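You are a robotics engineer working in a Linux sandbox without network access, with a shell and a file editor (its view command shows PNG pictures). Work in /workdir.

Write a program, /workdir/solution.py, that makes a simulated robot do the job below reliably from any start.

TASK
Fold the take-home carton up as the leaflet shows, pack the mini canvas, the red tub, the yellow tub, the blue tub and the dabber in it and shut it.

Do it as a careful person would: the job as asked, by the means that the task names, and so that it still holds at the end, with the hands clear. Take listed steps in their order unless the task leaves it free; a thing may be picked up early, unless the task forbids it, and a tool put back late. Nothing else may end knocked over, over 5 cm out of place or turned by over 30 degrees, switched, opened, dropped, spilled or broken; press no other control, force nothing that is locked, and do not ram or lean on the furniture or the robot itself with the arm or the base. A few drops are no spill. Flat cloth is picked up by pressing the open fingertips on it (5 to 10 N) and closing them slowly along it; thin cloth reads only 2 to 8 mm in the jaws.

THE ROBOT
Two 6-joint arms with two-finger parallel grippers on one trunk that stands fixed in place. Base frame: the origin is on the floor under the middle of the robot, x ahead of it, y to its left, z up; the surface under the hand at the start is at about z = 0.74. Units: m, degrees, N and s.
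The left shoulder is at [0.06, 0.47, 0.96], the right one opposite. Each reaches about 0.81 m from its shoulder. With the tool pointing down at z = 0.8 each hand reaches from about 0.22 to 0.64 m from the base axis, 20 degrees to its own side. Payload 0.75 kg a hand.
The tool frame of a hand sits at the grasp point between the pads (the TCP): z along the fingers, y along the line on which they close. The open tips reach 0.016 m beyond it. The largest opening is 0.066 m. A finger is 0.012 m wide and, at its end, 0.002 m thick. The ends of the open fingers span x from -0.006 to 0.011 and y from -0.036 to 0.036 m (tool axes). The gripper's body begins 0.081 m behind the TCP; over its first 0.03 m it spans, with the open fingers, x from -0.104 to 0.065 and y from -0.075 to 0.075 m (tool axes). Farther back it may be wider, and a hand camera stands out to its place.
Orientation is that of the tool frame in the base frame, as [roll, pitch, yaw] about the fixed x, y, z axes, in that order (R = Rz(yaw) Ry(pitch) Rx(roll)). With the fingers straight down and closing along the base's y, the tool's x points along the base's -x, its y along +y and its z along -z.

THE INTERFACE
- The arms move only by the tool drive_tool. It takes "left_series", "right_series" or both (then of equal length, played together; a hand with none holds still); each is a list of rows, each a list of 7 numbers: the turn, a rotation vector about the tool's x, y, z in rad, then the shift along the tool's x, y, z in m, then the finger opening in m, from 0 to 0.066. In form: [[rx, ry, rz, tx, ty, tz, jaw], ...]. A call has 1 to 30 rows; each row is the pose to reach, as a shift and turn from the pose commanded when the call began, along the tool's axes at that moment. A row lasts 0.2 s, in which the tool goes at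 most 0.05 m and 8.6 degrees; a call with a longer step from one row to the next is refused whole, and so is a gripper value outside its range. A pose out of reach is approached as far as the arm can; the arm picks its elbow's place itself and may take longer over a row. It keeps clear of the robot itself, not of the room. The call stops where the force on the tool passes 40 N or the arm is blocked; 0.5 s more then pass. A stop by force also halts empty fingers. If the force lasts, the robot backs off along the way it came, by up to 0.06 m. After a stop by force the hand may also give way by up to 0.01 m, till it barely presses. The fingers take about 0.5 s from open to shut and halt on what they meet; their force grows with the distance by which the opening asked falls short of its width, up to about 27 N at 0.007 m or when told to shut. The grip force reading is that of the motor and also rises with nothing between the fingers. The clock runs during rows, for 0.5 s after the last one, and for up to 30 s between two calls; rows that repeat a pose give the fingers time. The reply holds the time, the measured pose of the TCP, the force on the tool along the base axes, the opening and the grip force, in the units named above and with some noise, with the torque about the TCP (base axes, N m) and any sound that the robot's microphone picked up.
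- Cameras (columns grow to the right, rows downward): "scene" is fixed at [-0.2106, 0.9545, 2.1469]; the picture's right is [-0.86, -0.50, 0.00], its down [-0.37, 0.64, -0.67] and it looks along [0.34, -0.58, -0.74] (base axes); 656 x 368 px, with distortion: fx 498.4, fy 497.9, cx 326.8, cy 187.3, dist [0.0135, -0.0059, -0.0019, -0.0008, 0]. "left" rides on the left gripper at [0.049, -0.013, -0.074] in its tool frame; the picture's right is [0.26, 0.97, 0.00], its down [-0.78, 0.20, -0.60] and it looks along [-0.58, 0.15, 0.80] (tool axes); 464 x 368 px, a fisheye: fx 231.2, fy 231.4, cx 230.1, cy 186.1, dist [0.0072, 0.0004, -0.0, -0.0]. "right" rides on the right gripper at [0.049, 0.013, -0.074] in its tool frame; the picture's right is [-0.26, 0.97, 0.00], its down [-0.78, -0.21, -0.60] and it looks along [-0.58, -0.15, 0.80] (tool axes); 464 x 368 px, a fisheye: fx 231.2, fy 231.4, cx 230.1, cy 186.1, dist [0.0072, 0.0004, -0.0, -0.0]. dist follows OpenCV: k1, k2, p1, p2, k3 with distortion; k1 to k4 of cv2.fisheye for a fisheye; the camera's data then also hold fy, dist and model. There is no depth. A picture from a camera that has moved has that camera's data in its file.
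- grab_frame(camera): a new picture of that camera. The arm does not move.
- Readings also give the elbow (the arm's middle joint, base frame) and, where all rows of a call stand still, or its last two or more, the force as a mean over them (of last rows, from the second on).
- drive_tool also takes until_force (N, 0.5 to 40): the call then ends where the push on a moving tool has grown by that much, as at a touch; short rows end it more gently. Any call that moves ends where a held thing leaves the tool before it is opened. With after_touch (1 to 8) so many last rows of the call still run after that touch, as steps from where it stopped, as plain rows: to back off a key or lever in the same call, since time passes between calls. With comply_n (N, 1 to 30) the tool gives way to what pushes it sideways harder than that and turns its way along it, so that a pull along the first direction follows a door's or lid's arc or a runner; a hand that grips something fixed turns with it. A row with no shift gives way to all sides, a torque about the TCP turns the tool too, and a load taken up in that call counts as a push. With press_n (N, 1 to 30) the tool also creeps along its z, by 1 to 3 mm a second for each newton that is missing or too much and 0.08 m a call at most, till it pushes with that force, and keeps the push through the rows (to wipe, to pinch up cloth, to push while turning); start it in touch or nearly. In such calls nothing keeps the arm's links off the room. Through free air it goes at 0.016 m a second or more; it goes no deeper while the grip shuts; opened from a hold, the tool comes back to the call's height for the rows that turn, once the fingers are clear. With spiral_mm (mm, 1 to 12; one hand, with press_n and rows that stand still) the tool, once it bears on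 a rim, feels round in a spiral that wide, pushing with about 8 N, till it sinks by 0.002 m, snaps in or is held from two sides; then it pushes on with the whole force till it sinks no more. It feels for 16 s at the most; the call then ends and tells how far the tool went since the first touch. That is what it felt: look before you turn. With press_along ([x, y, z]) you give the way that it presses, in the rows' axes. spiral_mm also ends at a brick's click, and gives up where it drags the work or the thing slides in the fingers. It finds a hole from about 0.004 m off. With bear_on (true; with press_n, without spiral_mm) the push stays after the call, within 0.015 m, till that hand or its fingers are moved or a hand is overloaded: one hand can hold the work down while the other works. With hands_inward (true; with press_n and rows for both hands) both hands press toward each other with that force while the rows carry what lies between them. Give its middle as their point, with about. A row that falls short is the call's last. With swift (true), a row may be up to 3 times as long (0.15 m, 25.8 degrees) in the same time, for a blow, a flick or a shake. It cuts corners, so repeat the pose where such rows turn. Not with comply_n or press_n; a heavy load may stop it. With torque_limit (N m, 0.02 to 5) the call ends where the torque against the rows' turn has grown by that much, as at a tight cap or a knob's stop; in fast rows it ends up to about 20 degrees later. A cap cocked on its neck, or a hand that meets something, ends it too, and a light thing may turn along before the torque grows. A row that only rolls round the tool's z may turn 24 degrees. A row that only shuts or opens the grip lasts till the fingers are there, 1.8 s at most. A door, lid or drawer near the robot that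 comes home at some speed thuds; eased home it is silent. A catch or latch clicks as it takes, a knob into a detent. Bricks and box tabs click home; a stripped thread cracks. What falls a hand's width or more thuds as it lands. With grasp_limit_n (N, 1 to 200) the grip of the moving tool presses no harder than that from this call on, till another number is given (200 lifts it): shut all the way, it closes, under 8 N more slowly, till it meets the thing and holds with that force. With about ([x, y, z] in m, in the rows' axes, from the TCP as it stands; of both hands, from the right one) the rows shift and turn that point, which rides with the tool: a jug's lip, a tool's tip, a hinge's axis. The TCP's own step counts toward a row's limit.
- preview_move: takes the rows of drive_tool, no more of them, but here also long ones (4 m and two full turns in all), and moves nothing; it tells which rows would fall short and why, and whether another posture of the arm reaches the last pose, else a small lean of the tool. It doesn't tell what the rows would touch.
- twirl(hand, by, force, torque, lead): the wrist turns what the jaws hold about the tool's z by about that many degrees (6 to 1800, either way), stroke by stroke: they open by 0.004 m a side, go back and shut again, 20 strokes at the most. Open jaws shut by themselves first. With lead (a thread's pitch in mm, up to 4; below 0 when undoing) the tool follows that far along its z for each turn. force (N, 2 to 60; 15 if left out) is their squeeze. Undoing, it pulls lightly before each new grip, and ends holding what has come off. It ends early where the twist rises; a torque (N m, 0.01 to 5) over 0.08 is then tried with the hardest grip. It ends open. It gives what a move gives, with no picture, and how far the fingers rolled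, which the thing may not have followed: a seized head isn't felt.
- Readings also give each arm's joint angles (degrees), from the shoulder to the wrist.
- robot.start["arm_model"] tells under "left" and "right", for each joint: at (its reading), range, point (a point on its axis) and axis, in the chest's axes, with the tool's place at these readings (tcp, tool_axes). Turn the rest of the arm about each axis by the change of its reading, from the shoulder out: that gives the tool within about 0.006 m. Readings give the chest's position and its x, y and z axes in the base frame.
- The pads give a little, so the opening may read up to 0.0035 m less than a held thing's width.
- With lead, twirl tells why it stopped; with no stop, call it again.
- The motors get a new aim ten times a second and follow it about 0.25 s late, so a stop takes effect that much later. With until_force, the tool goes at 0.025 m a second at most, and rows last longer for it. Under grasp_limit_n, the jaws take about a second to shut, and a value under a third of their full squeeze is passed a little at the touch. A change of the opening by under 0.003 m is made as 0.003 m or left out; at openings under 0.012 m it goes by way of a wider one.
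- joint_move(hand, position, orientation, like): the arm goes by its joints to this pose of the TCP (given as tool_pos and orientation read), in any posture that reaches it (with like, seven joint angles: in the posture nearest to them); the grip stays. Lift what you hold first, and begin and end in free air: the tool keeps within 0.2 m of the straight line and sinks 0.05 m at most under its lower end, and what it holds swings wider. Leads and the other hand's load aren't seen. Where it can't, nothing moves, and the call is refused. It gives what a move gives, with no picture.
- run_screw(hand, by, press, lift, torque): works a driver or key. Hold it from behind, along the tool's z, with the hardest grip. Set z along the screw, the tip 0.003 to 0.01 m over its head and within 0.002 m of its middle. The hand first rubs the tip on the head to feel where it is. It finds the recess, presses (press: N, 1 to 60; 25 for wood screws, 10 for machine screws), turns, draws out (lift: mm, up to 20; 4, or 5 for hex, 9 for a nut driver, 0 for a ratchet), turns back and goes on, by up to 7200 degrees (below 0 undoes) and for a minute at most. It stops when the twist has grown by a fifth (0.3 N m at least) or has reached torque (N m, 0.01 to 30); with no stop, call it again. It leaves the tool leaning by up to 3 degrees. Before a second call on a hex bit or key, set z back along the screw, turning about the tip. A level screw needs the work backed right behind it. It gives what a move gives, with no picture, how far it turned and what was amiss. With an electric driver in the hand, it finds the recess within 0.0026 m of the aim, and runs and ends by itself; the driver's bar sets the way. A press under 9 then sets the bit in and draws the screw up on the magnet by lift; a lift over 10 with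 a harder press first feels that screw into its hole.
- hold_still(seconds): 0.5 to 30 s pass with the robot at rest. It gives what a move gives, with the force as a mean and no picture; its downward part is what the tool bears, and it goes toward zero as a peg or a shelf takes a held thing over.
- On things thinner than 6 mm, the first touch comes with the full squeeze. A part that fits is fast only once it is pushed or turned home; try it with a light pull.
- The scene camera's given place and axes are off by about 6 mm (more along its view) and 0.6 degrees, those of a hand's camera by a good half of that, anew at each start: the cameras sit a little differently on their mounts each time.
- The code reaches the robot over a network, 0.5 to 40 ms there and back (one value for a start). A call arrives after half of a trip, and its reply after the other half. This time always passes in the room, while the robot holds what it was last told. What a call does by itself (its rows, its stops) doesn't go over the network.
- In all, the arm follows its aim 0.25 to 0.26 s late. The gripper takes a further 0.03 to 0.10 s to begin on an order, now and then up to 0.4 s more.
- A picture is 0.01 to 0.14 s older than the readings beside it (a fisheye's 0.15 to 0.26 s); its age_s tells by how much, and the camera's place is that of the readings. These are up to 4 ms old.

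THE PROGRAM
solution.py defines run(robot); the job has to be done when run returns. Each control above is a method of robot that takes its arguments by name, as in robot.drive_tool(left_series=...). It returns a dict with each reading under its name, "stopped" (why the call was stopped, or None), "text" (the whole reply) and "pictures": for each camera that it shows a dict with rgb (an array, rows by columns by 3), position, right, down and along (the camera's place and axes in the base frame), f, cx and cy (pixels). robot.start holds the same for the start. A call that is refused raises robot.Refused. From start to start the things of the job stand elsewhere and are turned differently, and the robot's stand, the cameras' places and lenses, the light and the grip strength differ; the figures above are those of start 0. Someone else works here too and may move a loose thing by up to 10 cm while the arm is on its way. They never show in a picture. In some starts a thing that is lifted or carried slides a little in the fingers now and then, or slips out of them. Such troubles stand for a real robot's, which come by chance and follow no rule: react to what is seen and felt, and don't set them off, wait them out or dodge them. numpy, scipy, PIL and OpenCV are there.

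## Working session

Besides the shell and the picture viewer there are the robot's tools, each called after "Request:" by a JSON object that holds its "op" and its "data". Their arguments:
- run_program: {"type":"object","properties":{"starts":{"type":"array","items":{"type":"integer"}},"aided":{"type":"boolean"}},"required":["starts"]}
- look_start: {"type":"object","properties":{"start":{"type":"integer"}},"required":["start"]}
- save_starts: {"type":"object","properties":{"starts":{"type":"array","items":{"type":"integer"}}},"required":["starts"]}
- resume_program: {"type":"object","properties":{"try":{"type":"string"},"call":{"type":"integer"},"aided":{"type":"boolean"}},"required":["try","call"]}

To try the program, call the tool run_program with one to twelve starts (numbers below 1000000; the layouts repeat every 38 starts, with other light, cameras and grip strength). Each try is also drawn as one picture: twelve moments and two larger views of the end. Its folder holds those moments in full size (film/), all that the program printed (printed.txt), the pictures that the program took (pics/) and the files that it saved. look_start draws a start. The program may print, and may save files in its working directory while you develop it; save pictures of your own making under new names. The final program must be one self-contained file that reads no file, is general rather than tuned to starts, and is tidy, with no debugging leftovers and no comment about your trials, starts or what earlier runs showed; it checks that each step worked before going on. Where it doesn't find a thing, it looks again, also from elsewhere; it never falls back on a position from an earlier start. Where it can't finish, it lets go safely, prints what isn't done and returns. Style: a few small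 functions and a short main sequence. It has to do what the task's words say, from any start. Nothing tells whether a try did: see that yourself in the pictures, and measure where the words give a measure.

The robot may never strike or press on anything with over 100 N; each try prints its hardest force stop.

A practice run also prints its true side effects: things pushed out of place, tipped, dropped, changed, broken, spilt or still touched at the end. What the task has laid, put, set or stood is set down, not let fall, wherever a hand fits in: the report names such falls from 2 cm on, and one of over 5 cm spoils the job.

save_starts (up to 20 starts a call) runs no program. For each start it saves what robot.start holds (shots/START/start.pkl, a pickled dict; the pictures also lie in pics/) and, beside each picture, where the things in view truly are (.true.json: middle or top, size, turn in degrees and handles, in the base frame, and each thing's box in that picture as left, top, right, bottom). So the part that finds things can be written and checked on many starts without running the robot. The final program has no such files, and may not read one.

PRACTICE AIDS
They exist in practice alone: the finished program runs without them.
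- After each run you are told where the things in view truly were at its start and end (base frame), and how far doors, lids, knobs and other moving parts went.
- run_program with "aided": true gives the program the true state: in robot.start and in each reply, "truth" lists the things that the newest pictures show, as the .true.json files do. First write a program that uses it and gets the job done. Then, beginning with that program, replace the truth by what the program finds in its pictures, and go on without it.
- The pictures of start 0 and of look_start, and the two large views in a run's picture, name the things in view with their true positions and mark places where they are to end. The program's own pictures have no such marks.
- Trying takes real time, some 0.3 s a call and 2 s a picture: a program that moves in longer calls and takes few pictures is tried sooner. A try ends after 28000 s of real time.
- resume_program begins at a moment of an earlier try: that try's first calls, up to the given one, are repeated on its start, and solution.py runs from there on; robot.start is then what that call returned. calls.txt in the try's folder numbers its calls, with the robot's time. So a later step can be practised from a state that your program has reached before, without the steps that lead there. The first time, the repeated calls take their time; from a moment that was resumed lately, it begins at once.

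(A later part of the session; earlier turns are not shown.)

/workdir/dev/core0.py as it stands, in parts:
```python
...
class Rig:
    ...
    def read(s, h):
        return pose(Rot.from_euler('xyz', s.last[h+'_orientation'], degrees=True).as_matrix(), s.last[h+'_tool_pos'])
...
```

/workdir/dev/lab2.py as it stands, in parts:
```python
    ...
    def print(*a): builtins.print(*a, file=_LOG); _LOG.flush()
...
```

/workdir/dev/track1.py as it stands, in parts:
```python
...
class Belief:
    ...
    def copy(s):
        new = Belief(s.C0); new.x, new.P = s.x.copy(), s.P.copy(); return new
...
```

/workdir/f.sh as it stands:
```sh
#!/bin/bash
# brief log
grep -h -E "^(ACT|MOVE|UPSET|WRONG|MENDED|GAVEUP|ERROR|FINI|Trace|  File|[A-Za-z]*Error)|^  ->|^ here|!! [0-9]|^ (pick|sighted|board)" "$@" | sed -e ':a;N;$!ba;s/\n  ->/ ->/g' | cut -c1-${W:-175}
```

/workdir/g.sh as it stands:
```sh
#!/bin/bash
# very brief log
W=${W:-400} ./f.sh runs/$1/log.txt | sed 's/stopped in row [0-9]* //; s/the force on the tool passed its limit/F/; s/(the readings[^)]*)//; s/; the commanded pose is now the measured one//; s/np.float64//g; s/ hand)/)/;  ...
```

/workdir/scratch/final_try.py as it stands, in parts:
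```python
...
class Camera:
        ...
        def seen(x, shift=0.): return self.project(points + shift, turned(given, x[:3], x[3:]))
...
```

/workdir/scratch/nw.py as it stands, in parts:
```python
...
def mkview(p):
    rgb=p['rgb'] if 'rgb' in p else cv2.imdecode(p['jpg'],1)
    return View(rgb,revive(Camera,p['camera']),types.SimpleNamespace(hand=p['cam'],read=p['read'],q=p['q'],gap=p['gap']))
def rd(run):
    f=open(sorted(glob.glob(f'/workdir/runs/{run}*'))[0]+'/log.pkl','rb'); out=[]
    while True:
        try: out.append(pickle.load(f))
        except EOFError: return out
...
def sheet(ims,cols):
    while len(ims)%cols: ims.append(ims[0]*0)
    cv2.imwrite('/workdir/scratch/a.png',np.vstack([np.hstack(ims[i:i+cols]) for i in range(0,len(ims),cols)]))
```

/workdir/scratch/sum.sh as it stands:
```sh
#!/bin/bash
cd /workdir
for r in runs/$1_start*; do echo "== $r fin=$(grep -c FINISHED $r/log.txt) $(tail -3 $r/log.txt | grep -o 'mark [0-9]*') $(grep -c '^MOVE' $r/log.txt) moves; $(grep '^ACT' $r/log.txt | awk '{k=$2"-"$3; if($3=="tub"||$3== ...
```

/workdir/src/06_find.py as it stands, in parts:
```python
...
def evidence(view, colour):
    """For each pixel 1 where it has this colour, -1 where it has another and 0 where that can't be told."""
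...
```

```bash
cd /workdir; scratch/sum.sh 077; C=170 ./g.sh 077_start251 | tail -42
```

```text
== runs/077_start250 fin=1 mark 702 7 moves; 
== runs/077_start251 fin=0 mark 836 10 moves; front-lift×2 dabber-search×3 sideL-lay×2 sideR-lift×2 dabber-pick×17 
   ACT sideL lay 3.2 :: UPSET 159 a pose was out of reach
   ACT dabber pick 14.3 :: UPSET 803 stopped in row 3 (right hand): the force on the tool passed its limit at 43 N (the readings are from after the st
   ACT dabber pick 14.8 :: UPSET 813 stopped in row 2 (right hand): the force on the tool passed its limit at 47 N (the readings are from after the st
   ACT dabber pick 13.6 :: UPSET 821 stopped in row 12 (right hand): the force on the tool passed its limit at 43 N (the readings are from after the s
   ACT dabber pick 13.6 :: UPSET 829 stopped in row 12 (right hand): the force on the tool passed its limit at 58 N (the readings are from after the s
   ACT dabber pick 13.6 :: GAVEUP the dabber failed time after time
== runs/077_start252 fin=1 mark 689 7 moves; 
== runs/077_start253 fin=1 mark 734 8 moves; front-lift×2 
== runs/077_start254 fin=1 mark 692 7 moves; 
== runs/077_start255 fin=1 mark 791 4 moves; front-roll_front×4 front-crease_lip×3 
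   ACT front roll_front 9.6 :: UPSET 347 a finger has landed on the front wall
   ACT front roll_front 10.5 :: UPSET 387 a finger has landed on the front wall
== runs/077_start256 fin=1 mark 686 7 moves; 
   MOVE slide [ 0.436 -0.09 ] -15 :: UPSET 18 the carton does not look as expected
== runs/077_start257 fin=1 mark 705 6 moves; sideL-lift×2 
== runs/077_start258 fin=1 mark 733 6 moves; sideL-lift×2 front-roll_front×2 
   ACT sideL lift 2.0 :: UPSET 83 a pose was out of reach
== runs/077_start259 fin=1 mark 678 5 moves; 
== runs/077_start282 fin=1 mark 745 9 moves; wingR-lift×2 
== runs/077_start283 fin=1 mark 742 6 moves; sideR-lift×2 
 sighted dabber 0.52 [.3525 -.625 0.74 ] -6 true [.507, -.297, .754] -13.0
 sighted dabber 0.34 [.515 -.295 .746] -12 true [.507, -.297, .754] -13.0 -> 786 t=1145 [ .382 -.082] 1 top=89(81) inner=89(98) tilt 0
dabber pick 13.6
 pick dabber right lean 0 take 13.8 put 13.6
 sighted dabber 0.31 [.2825 -.753 0.74 ] 150 true [.507, -.297, .754] -13.0 -> 788 t=1150 [ .382 -.082] 1 tilt 0
dabber pick 14.6
 pick dabber right lean 0 take 15.0 put 14.6
 sighted dabber 0.35 [.3425 -.635 0.74 ] 174 true [.507, -.297, .754] -13.0 -> 790 t=1151 [ .382 -.082] 1 tilt 0
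dabber pick 14.6
 pick dabber right lean 0 take 14.9 put 14.6
 sighted dabber 0.30 [.2965 -.757 0.74 ] 144 true [.507, -.297, .754] -13.0 -> 792 t=1153 [ .382 -.082] 1 tilt 0
dabber pick 14.6
 pick dabber right lean 0 take 14.8 put 14.6
 sighted dabber 0.33 [.3505 -.637 0.74 ] 174 true [.507, -.297, .754] -13.0 -> 794 t=1154 [ .382 -.082] 1 tilt 0
dabber pick 14.5
 pick dabber right lean 0 take 14.8 put 14.5
 sighted dabber 0.32 [.3065 -.757 0.74 ] 150 true [.507, -.297, .754] -13.0 -> 796 t=1156 [ .382 -.082] 1 tilt 0
dabber pick 14.6
 pick dabber right lean 0 take 14.9 put 14.6
 sighted dabber 0.36 [.3545 -.637 0.74 ] 174 true [.507, -.297, .754] -13.0 -> 798 t=1157 [ .382 -.082] 1 tilt 0
dabber pick 14.5
 pick dabber right lean 0 take 14.9 put 14.5
 sighted dabber 0.32 [.2405 -.765 0.74 ] 48 true [.507, -.297, .754] -13.0 -> 800 t=1159 [ .382 -.082] 1 tilt 0
dabber pick 11.7
 pick dabber right lean 15 take 8.8 put 13.2
 sighted dabber 0.31 [.3205 -.847 0.74 ] 6 true [.507, -.297, .754] -13.0 -> 802 t=1160 [ .382 -.082] 1 tilt 0
dabber pick 14.3
 pick dabber right lean 0 take 14.6 put 14.3
UPSET 803 (right): F at 43 N -> 810 t=1169 [.381 -.084] 0 top=90(81) inner=90(98) bearL=86(nan) tilt 0
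dabber pick 13.6
 pick dabber right lean 0 take 13.9 put 13.6
 sighted dabber 0.40 [.3345 -.935 0.74 ] -174 true [.507, -.297, .754] -13.0 -> 812 t=1174 [ .381 -.084] 0 tilt 0
dabber pick 14.8
 pick dabber right lean 0 take 14.9 put 14.8
UPSET 813 (right): F at 47 N -> 820 t=1183 [0.38 -.083] 0 top=90(81) inner=90(98) tilt 0
dabber pick 13.6
 pick dabber right lean 0 take 14.0 put 13.6
UPSET 821 (right): F at 43 N -> 828 t=1194 [0.38 -.084] 0 top=90(81) inner=90(98) tilt 0
dabber pick 13.6
 pick dabber right lean 0 take 14.0 put 13.6
UPSET 829 (right): F at 58 N -> 836 t=1206 [0.38 -.084] 0 top=90(81) inner=90(98) tilt 0
GAVEUP the dabber failed time after time
```

```bash
cd /workdir; cat src/10_pack.py; awk '/^ACT lid/{on=1} on' runs/077_start257/log.txt | cut -c1-260
```

```text
# ---------------------------------------------------------------- Packing

# Each thing's place in the carton (x, y, turn), and its width between the jaws, which close along its y.
PLACES = {'mini canvas': (-35, -39, 0, 50), 'red tub': (1, 19, 90, 36), 'yellow tub': (-42, 57, 90, 36),
          'blue tub': (43, 57, 90, 36), 'dabber': (48, -28, 90, 17)}
STATIONS = [(0.32, 0.40, 0.98), (0.28, 0.2, 1.02), (0.42, 0.32, 0.97), (0.36, 0.12, 1.04)]
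CONVINCING = 0.3
Load = collections.namedtuple('Load', 'name lean taken_at')


def views_from(rig, station):
    x, y, z = station
    rig.travel({hand: pose(downward(Y), [x, 0, z] + y * OUTWARD[hand]) for hand in HANDS})
    return rig.views(HANDS)


def in_carton(rig, T):
    return abs(apply(inv(rig.belief.carton()), T[:3, 3])[:2]).max() < 0.094


def packed(rig, name):
    return name in rig.inside


def note(rig, name, score, T):
    """Keeps the place of a thing that has been made out; that of a packed one in the carton's frame, so that it moves along."""
    if score > CONVINCING and in_carton(rig, T):
        rig.inside[name] = inv(rig.belief.carton()) @ T
    elif score > CONVINCING:
        rig.things[name] = T


def sighted(rig, name, view, near, reach, size):
    """How well a thing shows near a place, and its pose on whatever it lies on."""
    view.eye = rig.belief.eye(view)
    score, T = find([view], SHAPES[name], near, reach, [0] if 'tub' in name else range(0, 360, 6), size)
    on_board = rig.off_boards(np.array([[*T[:2, 3], 0]])) < 5
    T[2, 3] = TABLE_Z + (CARD if in_carton(rig, T) else 0.006 * on_board)
    print(f' sighted {name} {score:.2f}', T[:3, 3].round(4), round(yaw_of(T)), rig.really(name, view)) #dev
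    return score, T


def search(rig, name):
    """Looks for all missing things, from one station after another and more and more widely, till this one is found."""
    yield GOOD
    for station in STATIONS * 2:
        views = views_from(rig, station)
        rig.adopt(views, [rig.belief])
        areas = [(view, [0.48, 0, 0.746] + side * OUTWARD[view.hand]) for view in views for side in (0.41, 0.1)[:1 + (station[1] < 0.35)]]
        for thing in [thing for thing in PLACES if thing not in rig.things and not packed(rig, thing)]:
            note(rig, thing, *max((sighted(rig, thing, view, near, 0.26, 0.0025) for view, near in areas), key=lambda found: found[0]))
        if name in rig.things or packed(rig, name):
            return
    raise GaveUp(f'the {name} is nowhere to be seen')


def follow(rig, name, hand, reach, size):
    """Looks for a thing where it was last seen, and forgets that place if it has gone."""
    note(rig, name, *sighted(rig, name, rig.views([hand])[0], rig.things.pop(name)[:3, 3], reach, size))
    return name in rig.things


def grasp_at(rig, hand, name, T, lean, turns=(0, 180), clear_of=()):
    """The best of the tool's poses round a thing that lies at T, after its score."""
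    R, panels, options = rot(Y, lean) @ downward(Y), rig.belief.frames(), []
    for turn in turns:
        G = T @ pose(rot(Z, turn), STILL) @ pose(R, (0.0145 if 'tub' in name else 0.0115) * Z - R @ [0.003, 0, 0.007])
        apart = min((1000 * norm((fingertips(G, OPEN) - thing[:3, 3])[:, :2]).min() - 28 for thing in clear_of), default=99)
        score = min(ease(hand, [(G,), (raised(G, 65),)]), rig.room(hand, G, panels) / 2, apart / 2)
        options.append((score - abs(solve(hand, G)[5] - rig.arm[hand].q[5]) / 60, G))
    return max(options, key=lambda option: option[0])


def taking(rig, hand, name, lean):
    others = [T for thing, T in rig.things.items() if thing != name]
    return grasp_at(rig, hand, name, rig.things[name], lean, range(0, 360, 20 if 'tub' in name else 180), others)


def nook(rig, name):
    """A thing's place in the carton, moved off the things that have come to lie near it, and further once it has been blocked."""
    def extent(thing, T): return apply(T, np.vstack([part for _, part in SHAPES[thing]])) @ ways.T

    (x, y, turn, _), ways = PLACES[name], np.array([[cosd(a), sind(a), 0] for a in range(0, 360, 15)])
    T = pose(rot(Z, turn), [x / 1000, y / 1000, CARD])
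    for thing, there in rig.inside.items():
        apart = extent(name, T).min(0) - extent(thing, there).max(0)
        T = shifted(T, ways[apart.argmax()] * np.clip(0.6 * (0.018 + 0.014 * rig.tried['blocked'] - apart.max()), 0, 0.016))
    return rig.belief.carton() @ pose(T[:3, :3], np.clip(T[:3, 3], [-0.046, -0.039, 0], [0.05, 0.063, CARD]))


def putting(rig, hand, name, lean):
    return grasp_at(rig, hand, name, nook(rig, name), lean)


def check_grip(arm):
    if not 0.011 < arm.gap < PLACES[arm.load.name][3] / 1000 + 0.005:
        arm.load = None
        raise Upset('nothing is in the jaws')


def pick(rig, name):
    """Homes in on a thing by the hand's camera and lifts it, leaning as the hand will have to in the carton."""
    options = [(putting(rig, hand, name, lean)[0] - abs(lean) / 10, hand, lean) for hand in HANDS for lean in (0, -15, 15, -27, 27)]
    score, hand, lean = max((min(score, taking(rig, hand, name, lean)[0] + 4), hand, lean) for score, hand, lean in options)
    yield score
    arm, jaw = rig.arm[hand], min(OPEN, PLACES[name][3] / 1000 + 0.024)
    print(f' pick {name} {hand} lean {lean} take {taking(rig, hand, name, lean)[0]:.1f} put {putting(rig, hand, name, lean)[0]:.1f}') #dev
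    for height, reach, size, leeway in ((120, 0.13, 0.002, 0.04), (45, 0.04, 0.001, 0.02)):
        was = rig.things[name]
        rig.travel({hand: rig.above(taking(rig, hand, name, lean)[1], height)})
        if not follow(rig, name, hand, reach, size) or norm((rig.things[name] - was)[:3, 3]) > leeway:
            return
    G = raised(taking(rig, hand, name, lean)[1], -1.5 * min(3, rig.tried['missed']))
    rig.enter({hand: (raised(G, 24), jaw, STILL)})
    rig.drive({hand: [(G, jaw, STILL)]}, 0.012)
    rig.state('low', hand) #dev
    if arm.force[2] > 6:  # fingertips that bear on the board would drag it along as they shut
        G = raised(G, 3)
        rig.drive({hand: [(G, jaw, STILL)]})
    rig.tried['missed'] += 1
    del rig.things[name]
    arm.load = Load(name, lean, G)
    rig.drive({hand: [(G, 0, STILL)] * 2}, grasp_limit_n=14)
    rig.state('grip', hand) #dev
    check_grip(arm)
    rig.drive({hand: [(raised(G, mm), 0, STILL) for mm in (8, 50)]})
    check_grip(arm)


def set_down(rig, hand, G):
    """Lowers what a hand holds till it stands, lets go of it and lifts the hand."""
    arm = rig.arm[hand]
    rig.enter({hand: (raised(G, 26), 0, STILL)})
    rig.drive({hand: [(raised(G, 4), 0, STILL), (raised(G, -1), 0, -1.5 * Z)]}, 0.012)
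    rig.state('down', hand) #dev
    check_grip(arm)
    if (rig.tool(hand) - G)[2, 3] > 0.0085 and in_carton(rig, G) and rig.tried['blocked'] < 2:
        rig.tried['blocked'] += 1
        raise Upset(f'the {arm.load.name} has landed on something')
    jaw, arm.load = arm.gap + 0.012, None
    rig.drive({hand: [(raised(G, -1), jaw, -1.5 * Z)] * 2})
    rig.drive({hand: [(raised(G, 10), jaw, STILL), (raised(G, 55), jaw, STILL), (raised(G, 75), OPEN, STILL)]})


def place(rig, hand):
    arm = rig.arm[hand]
    name, lean, _ = arm.load
    yield GOOD
    rig.travel({hand: rig.above(putting(rig, hand, name, lean)[1], 65)})
    check_grip(arm)
    rig.check(other(hand), hand)
    G = putting(rig, hand, name, lean)[1]
    set_down(rig, hand, G)
    rig.things[name] = on_table(*apply(G, TIP)[:2], 0)
    follow(rig, name, hand, 0.04, 0.0015)


def pack(rig, name):
    """The next action toward having a thing in the carton."""
    for hand, arm in rig.arm.items():
        if arm.load:
            return place(rig, hand)
    if rig.belief.tipped:
        return set_on_base(rig)
    return pick(rig, name) if name in rig.things else search(rig, name)


ACT lid shut 13.3
 stances front r along 0 lean 0 tilt 0 side -1 score 13.3; back l along 0 lean 0 tilt 0 side 1 score 14.5;
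 see 680 rl 0.80 0.78x204 0.80x442 top+9 inner-9
 #684 swing | l [-1 189 191] e[-1 0 2] F[-5 4 -2] gap 0.0/23 | hold 6 | lid=2 | [0.39, -0.091, 0.741] -1.0 0
 #685 swing | l [-1 107 71] e[-1 1 -2] F[-4 5 4] gap 0.0/23 | hold 6 | back=81 | [0.39, -0.09, 0.741] -1.0 0
 #686 swing | l [7 73 84] e[7 9 -9] F[-7 12 2] gap 0.0/23 | hold 5 | back=91 lid=31 bearR=97 | [0.389, -0.092, 0.741] -1.0 0
 #687 swing | l [-2 74 58] e[-2 -3 -2] F[-6 6 5] gap 64.5/1 | hold 5 | top=81 lid=57 bearL=98 | [0.386, -0.092, 0.741] 0.0 0
 #688 swing | l [-2 72 53] e[-2 -1 -0] F[-5 7 5] gap 64.5/1 | hold 5 | lid=64 | [0.386, -0.092, 0.741] 0.0 0
 see 692 lr 0.74 0.66x53 0.74x203 top+9
== mark 692 ajar
 #694 first | r [2 -99 115] e[2 3 2] F[0 -1 -0] gap 0.0/25 | hold 4 | | [0.386, -0.092, 0.741] 0.0 0
 #695 tuck | r [-3 -76 87] e[-3 7 4] F[-6 -6 3] gap 0.0/24 | l [4 74 52] e[-1 -1 -1] F[-1 3 1] gap 64.5/0 | lid=67 flap=105 | [0.385, -0.089, 0.741] 0.0 0
 #696 tuck | r [-5 -71 70] e[-4 7 3] F[-6 -9 4] gap 0.0/26 | l [1 68 50] e[1 -3 2] F[-1 12 7] gap 64.5/0 | back=89 lid=71 flap=120 | [0.383, -0.095, 0.741] 0.0 0
 #697 tuck | r [-6 -78 43] e[-6 5 -2] F[1 -1 6] gap 0.0/24 | l [-1 68 40] e[-1 -3 1] F[-2 7 11] gap 65.1/2 | back=87 lid=82 flap=111 bearR=91 | [0.382, -0.096, 0.741] 0.0 0
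 #698 tuck | r [-6 -78 42] e[-6 7 -2] F[2 4 4] gap 0.0/24 | l [-1 69 39] e[-1 -3 4] F[-3 4 17] gap 66.0/6 | bearR=89 | [0.382, -0.096, 0.741] 0.0 0
 #699 in | r [-50 -145 116] e[0 -2 0] F[6 2 -4] gap 65.7/0 | hold 5 | lid=87 flap=90 bearL=89 | [0.381, -0.098, 0.741] 0.0 0
 see 701 lr 0.77 0.82x57 0.77x203 top+9 lid-4 flap-39 bearL+8 bearR+7
WRONG 701 {'flap': -39}
 #702 off | l [0 119 82] e[1 2 -0] F[7 -8 -5] gap 64.2/0 | lid=89 | [0.381, -0.097, 0.741] 1.0 0
 see 705 lr 0.86 0.86x80 0.86x244 top+9 inner-8 back+4 lid-4 flap-21 bearL+8 bearR+7
WRONG 705 {'flap': -21}
  -> 705 t=917 [ 0.383 -0.096] 1 top=90(81) inner=90(98) back=91(87) lid=85(89) flap=69(90) bearL=97(89) bearR=96(89)  tilt 0
DONE 4 917
FINISHED
== mark 705 end
```

```bash
cd /workdir; grep -n 'dabber' runs/077_start251/log.txt | head -40 | cut -c1-170; cat src/06_find.py; grep -n 'board' runs/077_start251/log.txt | head
```

```text
417: sighted dabber 0.14 [0.2775 0.2475 0.74  ] 156 true [0.508, -0.297, 0.754] -13.0
418: sighted dabber 0.25 [ 0.2475 -0.67    0.74  ] 60 true [0.508, -0.297, 0.754] -13.0
484:== mark 760 dabber
485:ACT dabber search 4
487: sighted dabber 0.14 [0.345 0.165 0.74 ] -78 true [0.507, -0.297, 0.754] -13.0
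488: sighted dabber 0.26 [ 0.375 -0.67   0.74 ] 90 true [0.507, -0.297, 0.754] -13.0
490: sighted dabber 0.21 [0.3025 0.4375 0.74  ] -102 true [0.507, -0.297, 0.754] -13.0
491: sighted dabber 0.18 [0.295  0.3375 0.74  ] 108 true [0.507, -0.297, 0.754] -13.0
492: sighted dabber 0.46 [ 0.3525 -0.6225  0.74  ] -6 true [0.507, -0.297, 0.754] -13.0
493: sighted dabber 0.38 [ 0.515 -0.295  0.746] -12 true [0.507, -0.297, 0.754] -13.0
495:== mark 766 dabber
496:ACT dabber pick 13.6
497: pick dabber right lean 0 take 13.8 put 13.6
498: sighted dabber 0.30 [ 0.2605 -0.7525  0.74  ] 36 true [0.507, -0.297, 0.754] -13.0
500:== mark 768 dabber
501:ACT dabber search 4
503: sighted dabber 0.14 [0.33   0.1575 0.74  ] -48 true [0.507, -0.297, 0.754] -13.0
504: sighted dabber 0.24 [ 0.285 -0.67   0.74 ] 114 true [0.507, -0.297, 0.754] -13.0
506: sighted dabber 0.23 [0.3    0.4325 0.74  ] -102 true [0.507, -0.297, 0.754] -13.0
507: sighted dabber 0.18 [0.295  0.3375 0.74  ] 108 true [0.507, -0.297, 0.754] -13.0
508: sighted dabber 0.50 [ 0.36   -0.6325  0.74  ] -18 true [0.507, -0.297, 0.754] -13.0
509: sighted dabber 0.38 [ 0.515 -0.295  0.746] -12 true [0.507, -0.297, 0.754] -13.0
511:== mark 774 dabber
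512:ACT dabber pick 13.6
513: pick dabber right lean 0 take 14.0 put 13.6
514: sighted dabber 0.36 [ 0.36   -0.7525  0.74  ] 30 true [0.507, -0.297, 0.754] -13.0
516:== mark 776 dabber
517:ACT dabber pick 14.4
518: pick dabber right lean 0 take 14.0 put 14.4
519: sighted dabber 0.34 [ 0.306  -0.8385  0.74  ] 42 true [0.507, -0.297, 0.754] -13.0
521:== mark 778 dabber
522:ACT dabber pick 14.6
523: pick dabber right lean 0 take 14.6 put 14.6
524: sighted dabber 0.26 [ 0.296  -0.8785  0.74  ] 24 true [0.507, -0.297, 0.754] -13.0
526:== mark 780 dabber
527:ACT dabber search 4
529: sighted dabber 0.14 [0.2775 0.2475 0.74  ] 168 true [0.507, -0.297, 0.754] -13.0
530: sighted dabber 0.24 [ 0.2375 -0.67    0.74  ] 114 true [0.507, -0.297, 0.754] -13.0
532: sighted dabber 0.23 [0.3   0.435 0.74 ] -102 true [0.507, -0.297, 0.754] -13.0
533: sighted dabber 0.19 [0.2975 0.3575 0.74  ] 102 true [0.507, -0.297, 0.754] -13.0
# ---------------------------------------------------------------- Finding things by their colours

# By how much redder (a), yellower (b) and brighter (v) than the table they are, in logarithms.
COLOURS = dict(table=lambda a, b, v: (abs(a) < .035) & (abs(b) < .08) & (v < .3),
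               card=lambda a, b, v: ((a > .04) | (v > .3)) & (a < .18) & (abs(b) < .16),
               laden_board=lambda a, b, v: (a > .2) | (abs(b) > .13),
               wood=lambda a, b, v: (a > .2) & (a < .55) & (b > .15) & (b < .65) & (v > -.36),
               dark=lambda a, b, v: (a < .2) & (abs(b) < .25) & (v < -.45),
               red=lambda a, b, v: a > .62,
               yellow=lambda a, b, v: (a > -.02) & (a < .5) & (b > .45) & (b > .3 + 1.1 * a),
               blue=lambda a, b, v: (a < .12) & (b < -.33),
               sky=lambda a, b, v: (a < .06) & (b < -.09 + np.clip(v, 0, .13)) & (b > -.42) & (v > -.2),
               grass=lambda a, b, v: (a < .17) & (b > .35))


def prism(outline, low, high): return np.array([(x, y, z) for x, y in outline for z in (low, high)]) / 1000
def block(x0, x1, y0, y1, low, high): return prism(itertools.product((x0, x1), (y0, y1)), low, high)
def carton_shape(frames): return [('card', apply(F, prism(PANELS[name][3] * 1000, 0, CARD * 1000))) for name, F in frames.items()]


TUB = prism([(18 * cosd(a), 18 * sind(a)) for a in range(0, 360, 30)], 0, 20)
BOARD = block(-120, 120, -45, 45, 0, 6)
BOARD_HULL = hull(BOARD[::2, :2])
SHAPES = {'mini canvas': [('sky', block(-35, 35, 4, 25, 16, 16)), ('grass', block(-35, 35, -25, 2, 16, 16))],
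          'red tub': [('red', TUB)], 'yellow tub': [('yellow', TUB)], 'blue tub': [('blue', TUB)],
          'dabber': [('wood', block(-45, 24, -7.5, 7.5, 8.5, 8.5)), ('dark', block(26, 45, -8, 8, 8.5, 8.5))]}


def table_tint(views):
    """The table's colour in one camera: the greener of the plain greys ahead."""
    ahead, found = np.array([*itertools.product(np.arange(0.36, 0.75, 0.006), np.arange(-0.6, 0.6, 0.006), [TABLE_Z])]), []
    for view in views:
        uv = view.camera.project(ahead, view.eye)
        u, v = uv[norm(uv - view.camera.centre) < 175].astype(int).T
        colour = cv2.blur(view.log, (3, 3))[v, u]
        colour = colour[(colour.min(1) > 4.2) & (np.ptp(colour, axis=1) < 0.4)]
        green = colour[:, 1] - colour[:, 0]
        found.append(colour[green.argsort()[int(0.6 * len(green)):]])
    colour = np.vstack(found)
    return np.median(colour - colour.mean(1, keepdims=True), 0)


def evidence(view, colour):
    """For each pixel 1 where it has this colour, -1 where it has another and 0 where that can't be told."""
    c = cv2.GaussianBlur(view.log, (0, 0), 0.8) - view.camera.tint
    a, b, v = c[..., 0] - c[..., 1], c[..., 1] - c[..., 2], c.mean(2)
    table = COLOURS['table'](a, b, 0) & (view.blind == 0) & (view.rgb.max(2) < 240)
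    v = v - np.median(v[table] if table.sum() > 2000 else v[view.blind == 0] - 0.3)
    unknown = (view.fingers > 0) | COLOURS['dark'](a, b, v + 0.25) & (colour != 'dark')
    return np.where(unknown, 0, 2. * COLOURS[colour](a, b, v) - 1).astype(np.float32)


def plan_view(view, colour, centre, cells, size):
    """The evidence for a colour as it falls on the level plane through centre; rows run along x."""
    k = np.arange(-cells, cells + 1) * size
    uv = view.camera.project(centre + np.stack(np.broadcast_arrays(k[:, None], k, 0.), -1), view.eye).astype(np.float32)
    return cv2.remap(evidence(view, colour), uv[..., 0], uv[..., 1], cv2.INTER_LINEAR)


def find(views, shape, near, reach, yaws, size):
    """Where on the level of near a shape's coloured parts match these views best: a score of up to 1, and the pose."""
    points, colours = np.vstack([part for _, part in shape]), {colour for colour, _ in shape}
    centre, cells = near + Z * np.median(points[:, 2]), int(reach / size)
    half = int((norm(points[:, :2]).max() + 0.6 * np.ptp(points[:, 2])) / size) + 8
    plans, best = [{colour: plan_view(view, colour, centre, cells + half, size) for colour in colours} for view in views], (-np.inf, None)
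    for yaw in yaws:
        sums = dict.fromkeys(colours, 0)
        for view, plan in zip(views, plans):
            eye, masks = view.eye[:3, 3], {colour: np.zeros((2 * half + 1,) * 2, np.float32) for colour in colours}
            for colour, part in shape:
                rays = part @ rot(Z, yaw).T + near - eye
                cast = (eye - centre + rays * (centre[2] - eye[2]) / np.minimum(rays[:, 2:], -0.02)) / size + half
                cv2.fillConvexPoly(masks[colour], cv2.convexHull((cast[:, 1::-1] * 16).astype(np.int32)), 1, shift=4)
            whole = np.max([*masks.values()], 0)
            around = cv2.dilate(whole, np.ones((11, 11))) - whole
            for colour, mask in masks.items():
                sums[colour] += np.array([cv2.matchTemplate(seen, area / (area.sum() + 1e-3), cv2.TM_CCORR)
                                          for area in (mask, around) for seen in (np.maximum(plan[colour], 0), abs(plan[colour]))])
        each = [hit / (seen + 0.15) - (spilt + 0.05) / (seen_around + 0.1) for hit, seen, spilt, seen_around in sums.values()]
        score = (np.mean(each, 0) + np.min(each, 0)) / 2
        if score.max() > best[0]:
            i, j = np.unravel_index(score.argmax(), score.shape)
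            best = score.max(), pose(rot(Z, yaw), near + size * np.array([i - cells, j - cells, 0]))
    return best


def table_edge(views):
    """How far ahead the table begins."""
    rows = sum(plan_view(view, 'table', np.array([0.3, 0, TABLE_Z]), 125, 0.004) for view in views).sum(1)
    return 0.3 + (np.convolve(rows, [1] * 6 + [-1] * 6, 'same')[90:150].argmax() - 35.5) * 0.004


2: board 0.70 [0.544 0.498] 84 edge 0.314
3: board 0.60 [ 0.572 -0.306] 162 edge 0.314
```

View /workdir/runs/077_start251/film.png

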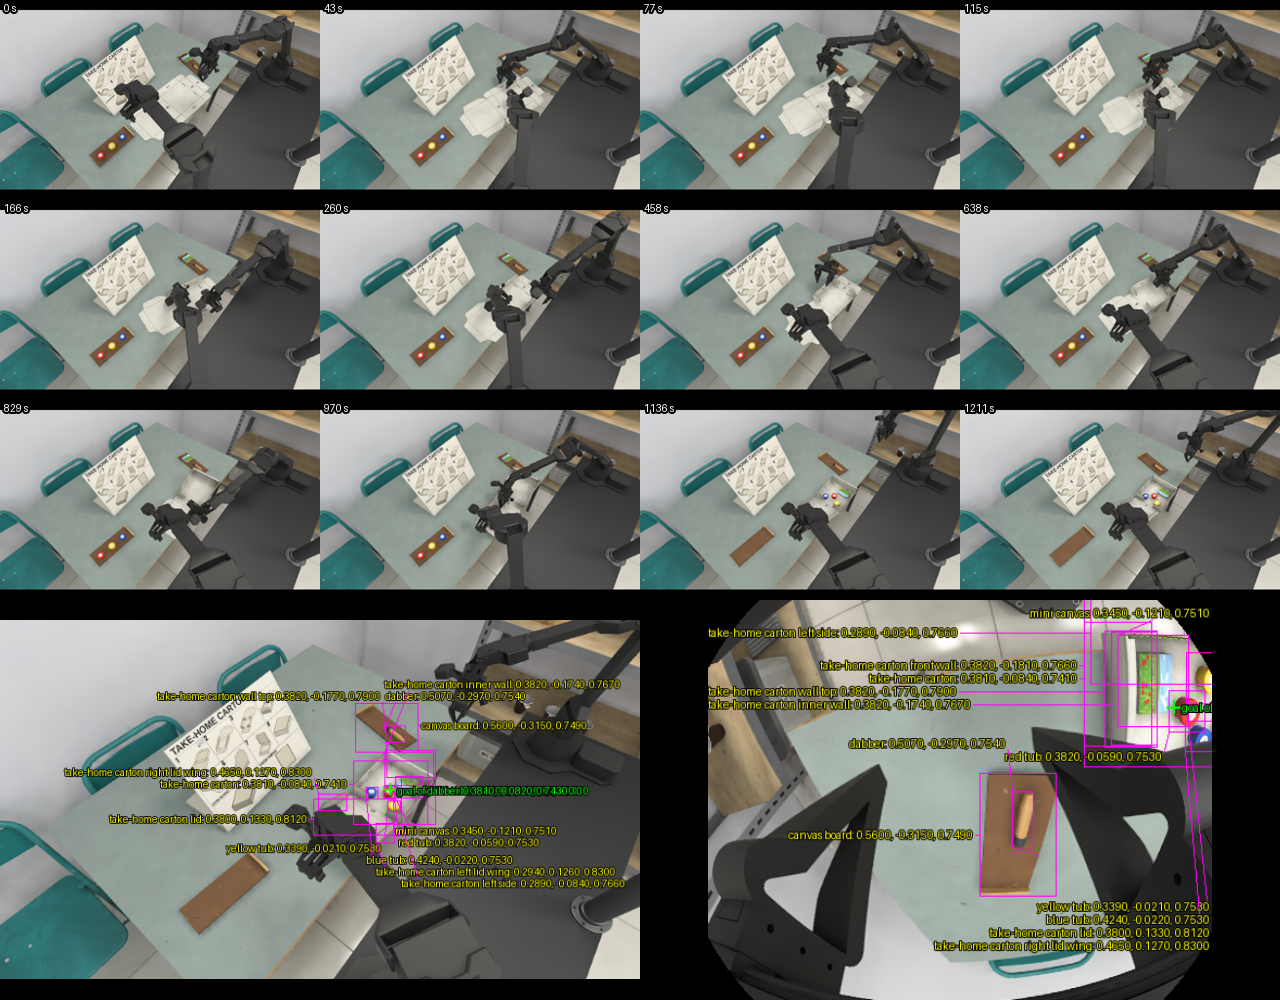

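View /workdir/runs/077_start257/film.png

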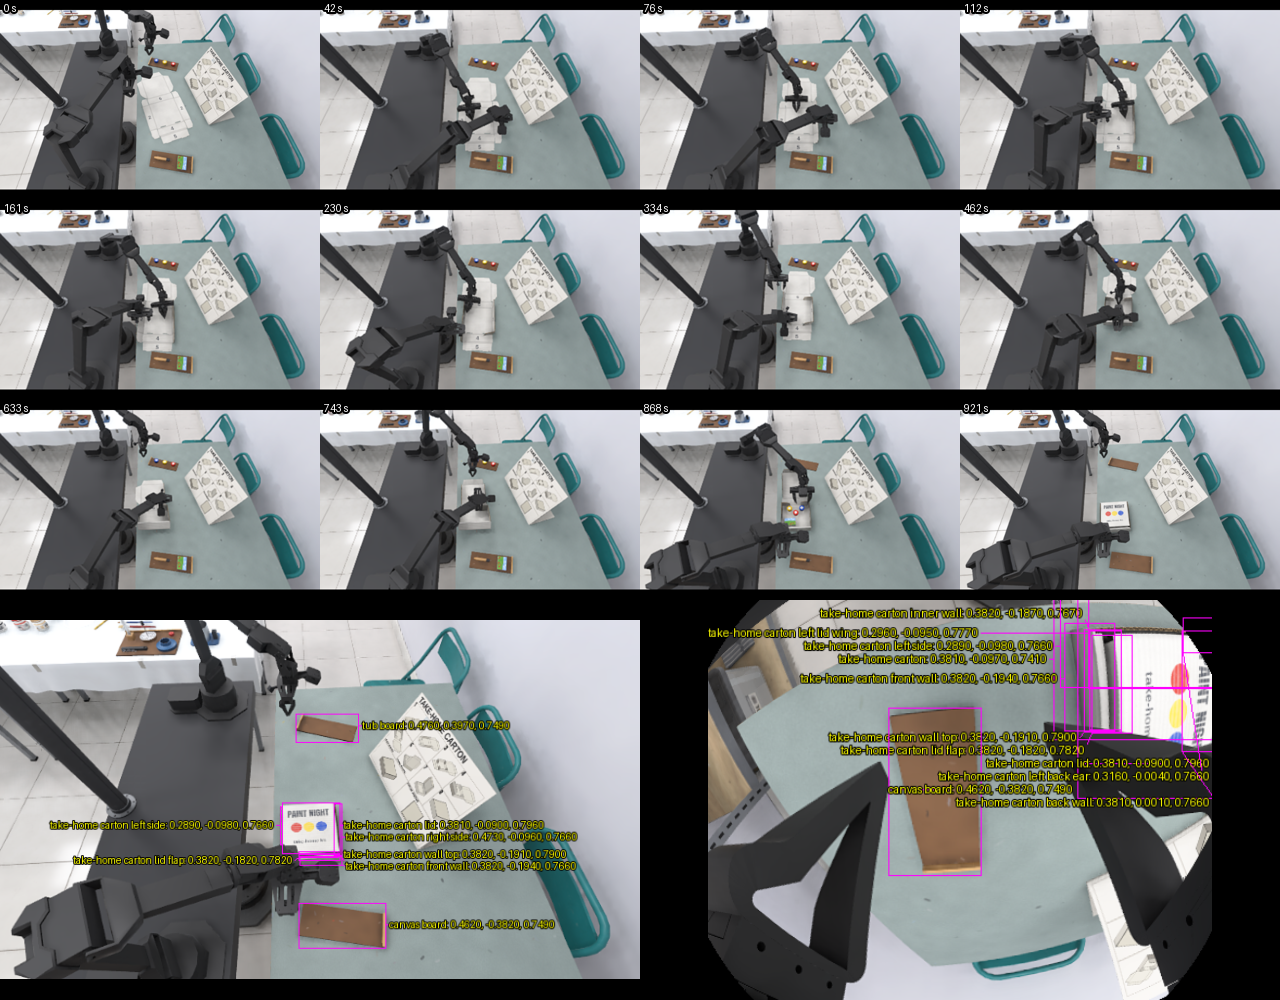

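```bash
cd /workdir; cat > scratch/dab.py <<'EOF'
exec(open('/workdir/scratch/nw.py').read())
run=sys.argv[1]; ns=[int(a) for a in sys.argv[2:]]; ims=[]; seen=set()
for e in rd(run):
    if e['n'] in ns and e['tag']=='dabber' and e['pics'][0]['cam']=='right' and e['n'] not in seen:
        seen.add(e['n']); v=mkview(e['pics'][0]); im=v.rgb[:,:,::-1].copy()
        w,d=evidence(v,'wood'),evidence(v,'dark'); o=np.zeros_like(im); o[w>0]=(0,200,255); o[d>0]=(255,80,0); o[w==0]=(60,60,60); o[d>0]=(255,80,0)
        ims+=[cv2.rotate(x,cv2.ROTATE_180) for x in (im,o)]
sheet(ims,4)
EOF
python3 scratch/dab.py 077_start251 763 766 768 $(grep -B3 'sighted dabber 0.14 \[0.2775 0.2475 0.74  \] 156' runs/077_start251/log.txt | grep -o 'see [0-9]*' | cut -d' ' -f2) 776
python3 - <<'EOF'
import re,glob,numpy as np
rows=[]
for f in sorted(glob.glob('/workdir/runs/0[67]*_start*/log.txt')):
    act=None;k=0;out=[]
    for l in open(f):
        if l.startswith('ACT'): act=l.split()[-2]; k=0
        m=re.match(r' sighted dabber (\S+) \[\s*(\S+)\s+(\S+).*true \[(\S+), (\S+),',l)
        if m:
            s,x,y,tx,ty=map(float,m.groups()); ok=np.hypot(x-tx,y-ty)<.03
            if ok or s>.24: out.append(f"{act[:2]}{'' if ok else '!'}{s:.2f}")
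    if out and len(out)<12: print(f.split('/')[3],*out)
EOF
```

```text
063_start114 se0.51 pi0.66 pi0.68 pl0.67
063_start115 se0.65 pi0.67 pi0.69 pl0.68
063_start117 se0.58 pi0.63 pi0.59 pl0.64
063_start119 se0.64 pi0.61 pi0.66 pl0.59
063_start120 se0.59 pi0.68 pi0.67 pl0.64
063_start125 se0.63 pi0.68 pi0.64 pl0.64
063_start59 se0.64 pi0.66 pi0.61 pl0.66
063_start61 se0.40 pi0.65 pi0.68 pl0.64
063_start62 se0.56 pi0.66 pi0.69 pl0.67
063_start63 se0.45 pi0.65 pi0.66 pl0.64
063_start64 se0.54 pi0.64 pi0.67 pl0.68
063_start66 se!0.28 se0.64 pi0.67 pi0.70 pl0.66
064_start152 se0.50 pi0.66 pi0.67 pl0.58
064_start153 se0.60 pi0.66 pi0.64 pl0.65
064_start158 se0.60 pi0.67 pi0.68 pl0.46
064_start165 se0.56 pi0.64 pi0.68 pl0.61
064_start166 se0.68 pi0.68 pi0.69 pl0.72
064_start167 se0.47 pi0.63 pi0.61 pl0.65
064_start168 se0.60 pi0.56 pi0.55 pl0.65
064_start169 se0.47 pi0.67 pi0.71 pl0.67
064_start170 se0.54 pi0.62 pi0.70 pl0.52
064_start171 se0.48 pi0.64 pi0.58 pl0.64
064_start172 se0.67 pi0.67 pi0.66 pl0.70
064_start180 se!0.27 se0.64 pi0.61 pi0.62 pl0.63
071_start165 se0.54 pi0.64 pi0.68 pl0.63
072_start228 se0.46 pi0.67 pi0.70 pl0.60
072_start229 se0.61 pi0.64 pi0.61 pl0.56
072_start230 se0.61 pi0.65 pi0.68 pl0.68
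072_start231 se!0.28 se0.54 pi0.59 pi0.49 pl0.50
072_start232 se0.46 pi0.63 pi0.63 pl0.67
072_start233 se0.59 pi0.57 pi0.49 pl0.49
072_start234 se0.60 pi0.63 pi0.62 pl0.65
072_start236 se0.60 pi0.66 pi0.65 pl0.63
072_start237 se0.52 pi0.67 pi0.67 pl0.59
072_start238 se0.51 pi0.65 pi0.68 pl0.67
072_start239 se0.65 pi0.55 pi0.51 pl0.46
075_start240 se0.64 pi0.63 pi0.69 pl0.62
075_start241 se0.51 pi0.64 pi0.68 pl0.71
075_start242 se0.70 pi0.67 pi0.65 pl0.65
075_start243 se0.48 pi0.62 pi0.70 pl0.64
075_start244 se0.62 pi0.60 pi0.57 pl0.65
075_start245 se0.54 pi0.68 pi0.72 pl0.60
075_start246 se0.59 pi0.66 pi0.71 pl0.62
075_start247 se0.53 pi0.64 pi0.66 pl0.67
075_start248 se0.66 pi0.67 pi0.68 pl0.69
075_start249 se0.66 pi0.65 pi0.70 pl0.70
075_start271 se0.64 pi0.63 pi0.68 pl0.63
075_start273 se0.60 pi0.65 pi0.69 pl0.68
077_start250 se0.50 pi0.64 pi0.66 pl0.64
077_start252 se0.51 pi0.61 pi0.65 pl0.66
077_start253 se0.46 pi0.67 pi0.72 pl0.71
077_start254 se0.56 pi0.65 pi0.66 pl0.69
077_start255 se0.57 pi0.62 pi0.62 pl0.67
077_start256 se!0.27 se0.67 pi0.63 pi0.65 pl0.67
077_start257 se0.51 pi0.64 pi0.70 pl0.67
077_start258 se0.65 pi0.64 pi0.65 pl0.68
077_start259 se0.64 pi0.69 pi0.70 pl0.74
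077_start282 se0.59 pi0.62 pi0.65 pl0.71
077_start283 se0.49 pi0.67 pi0.69 pl0.54
```

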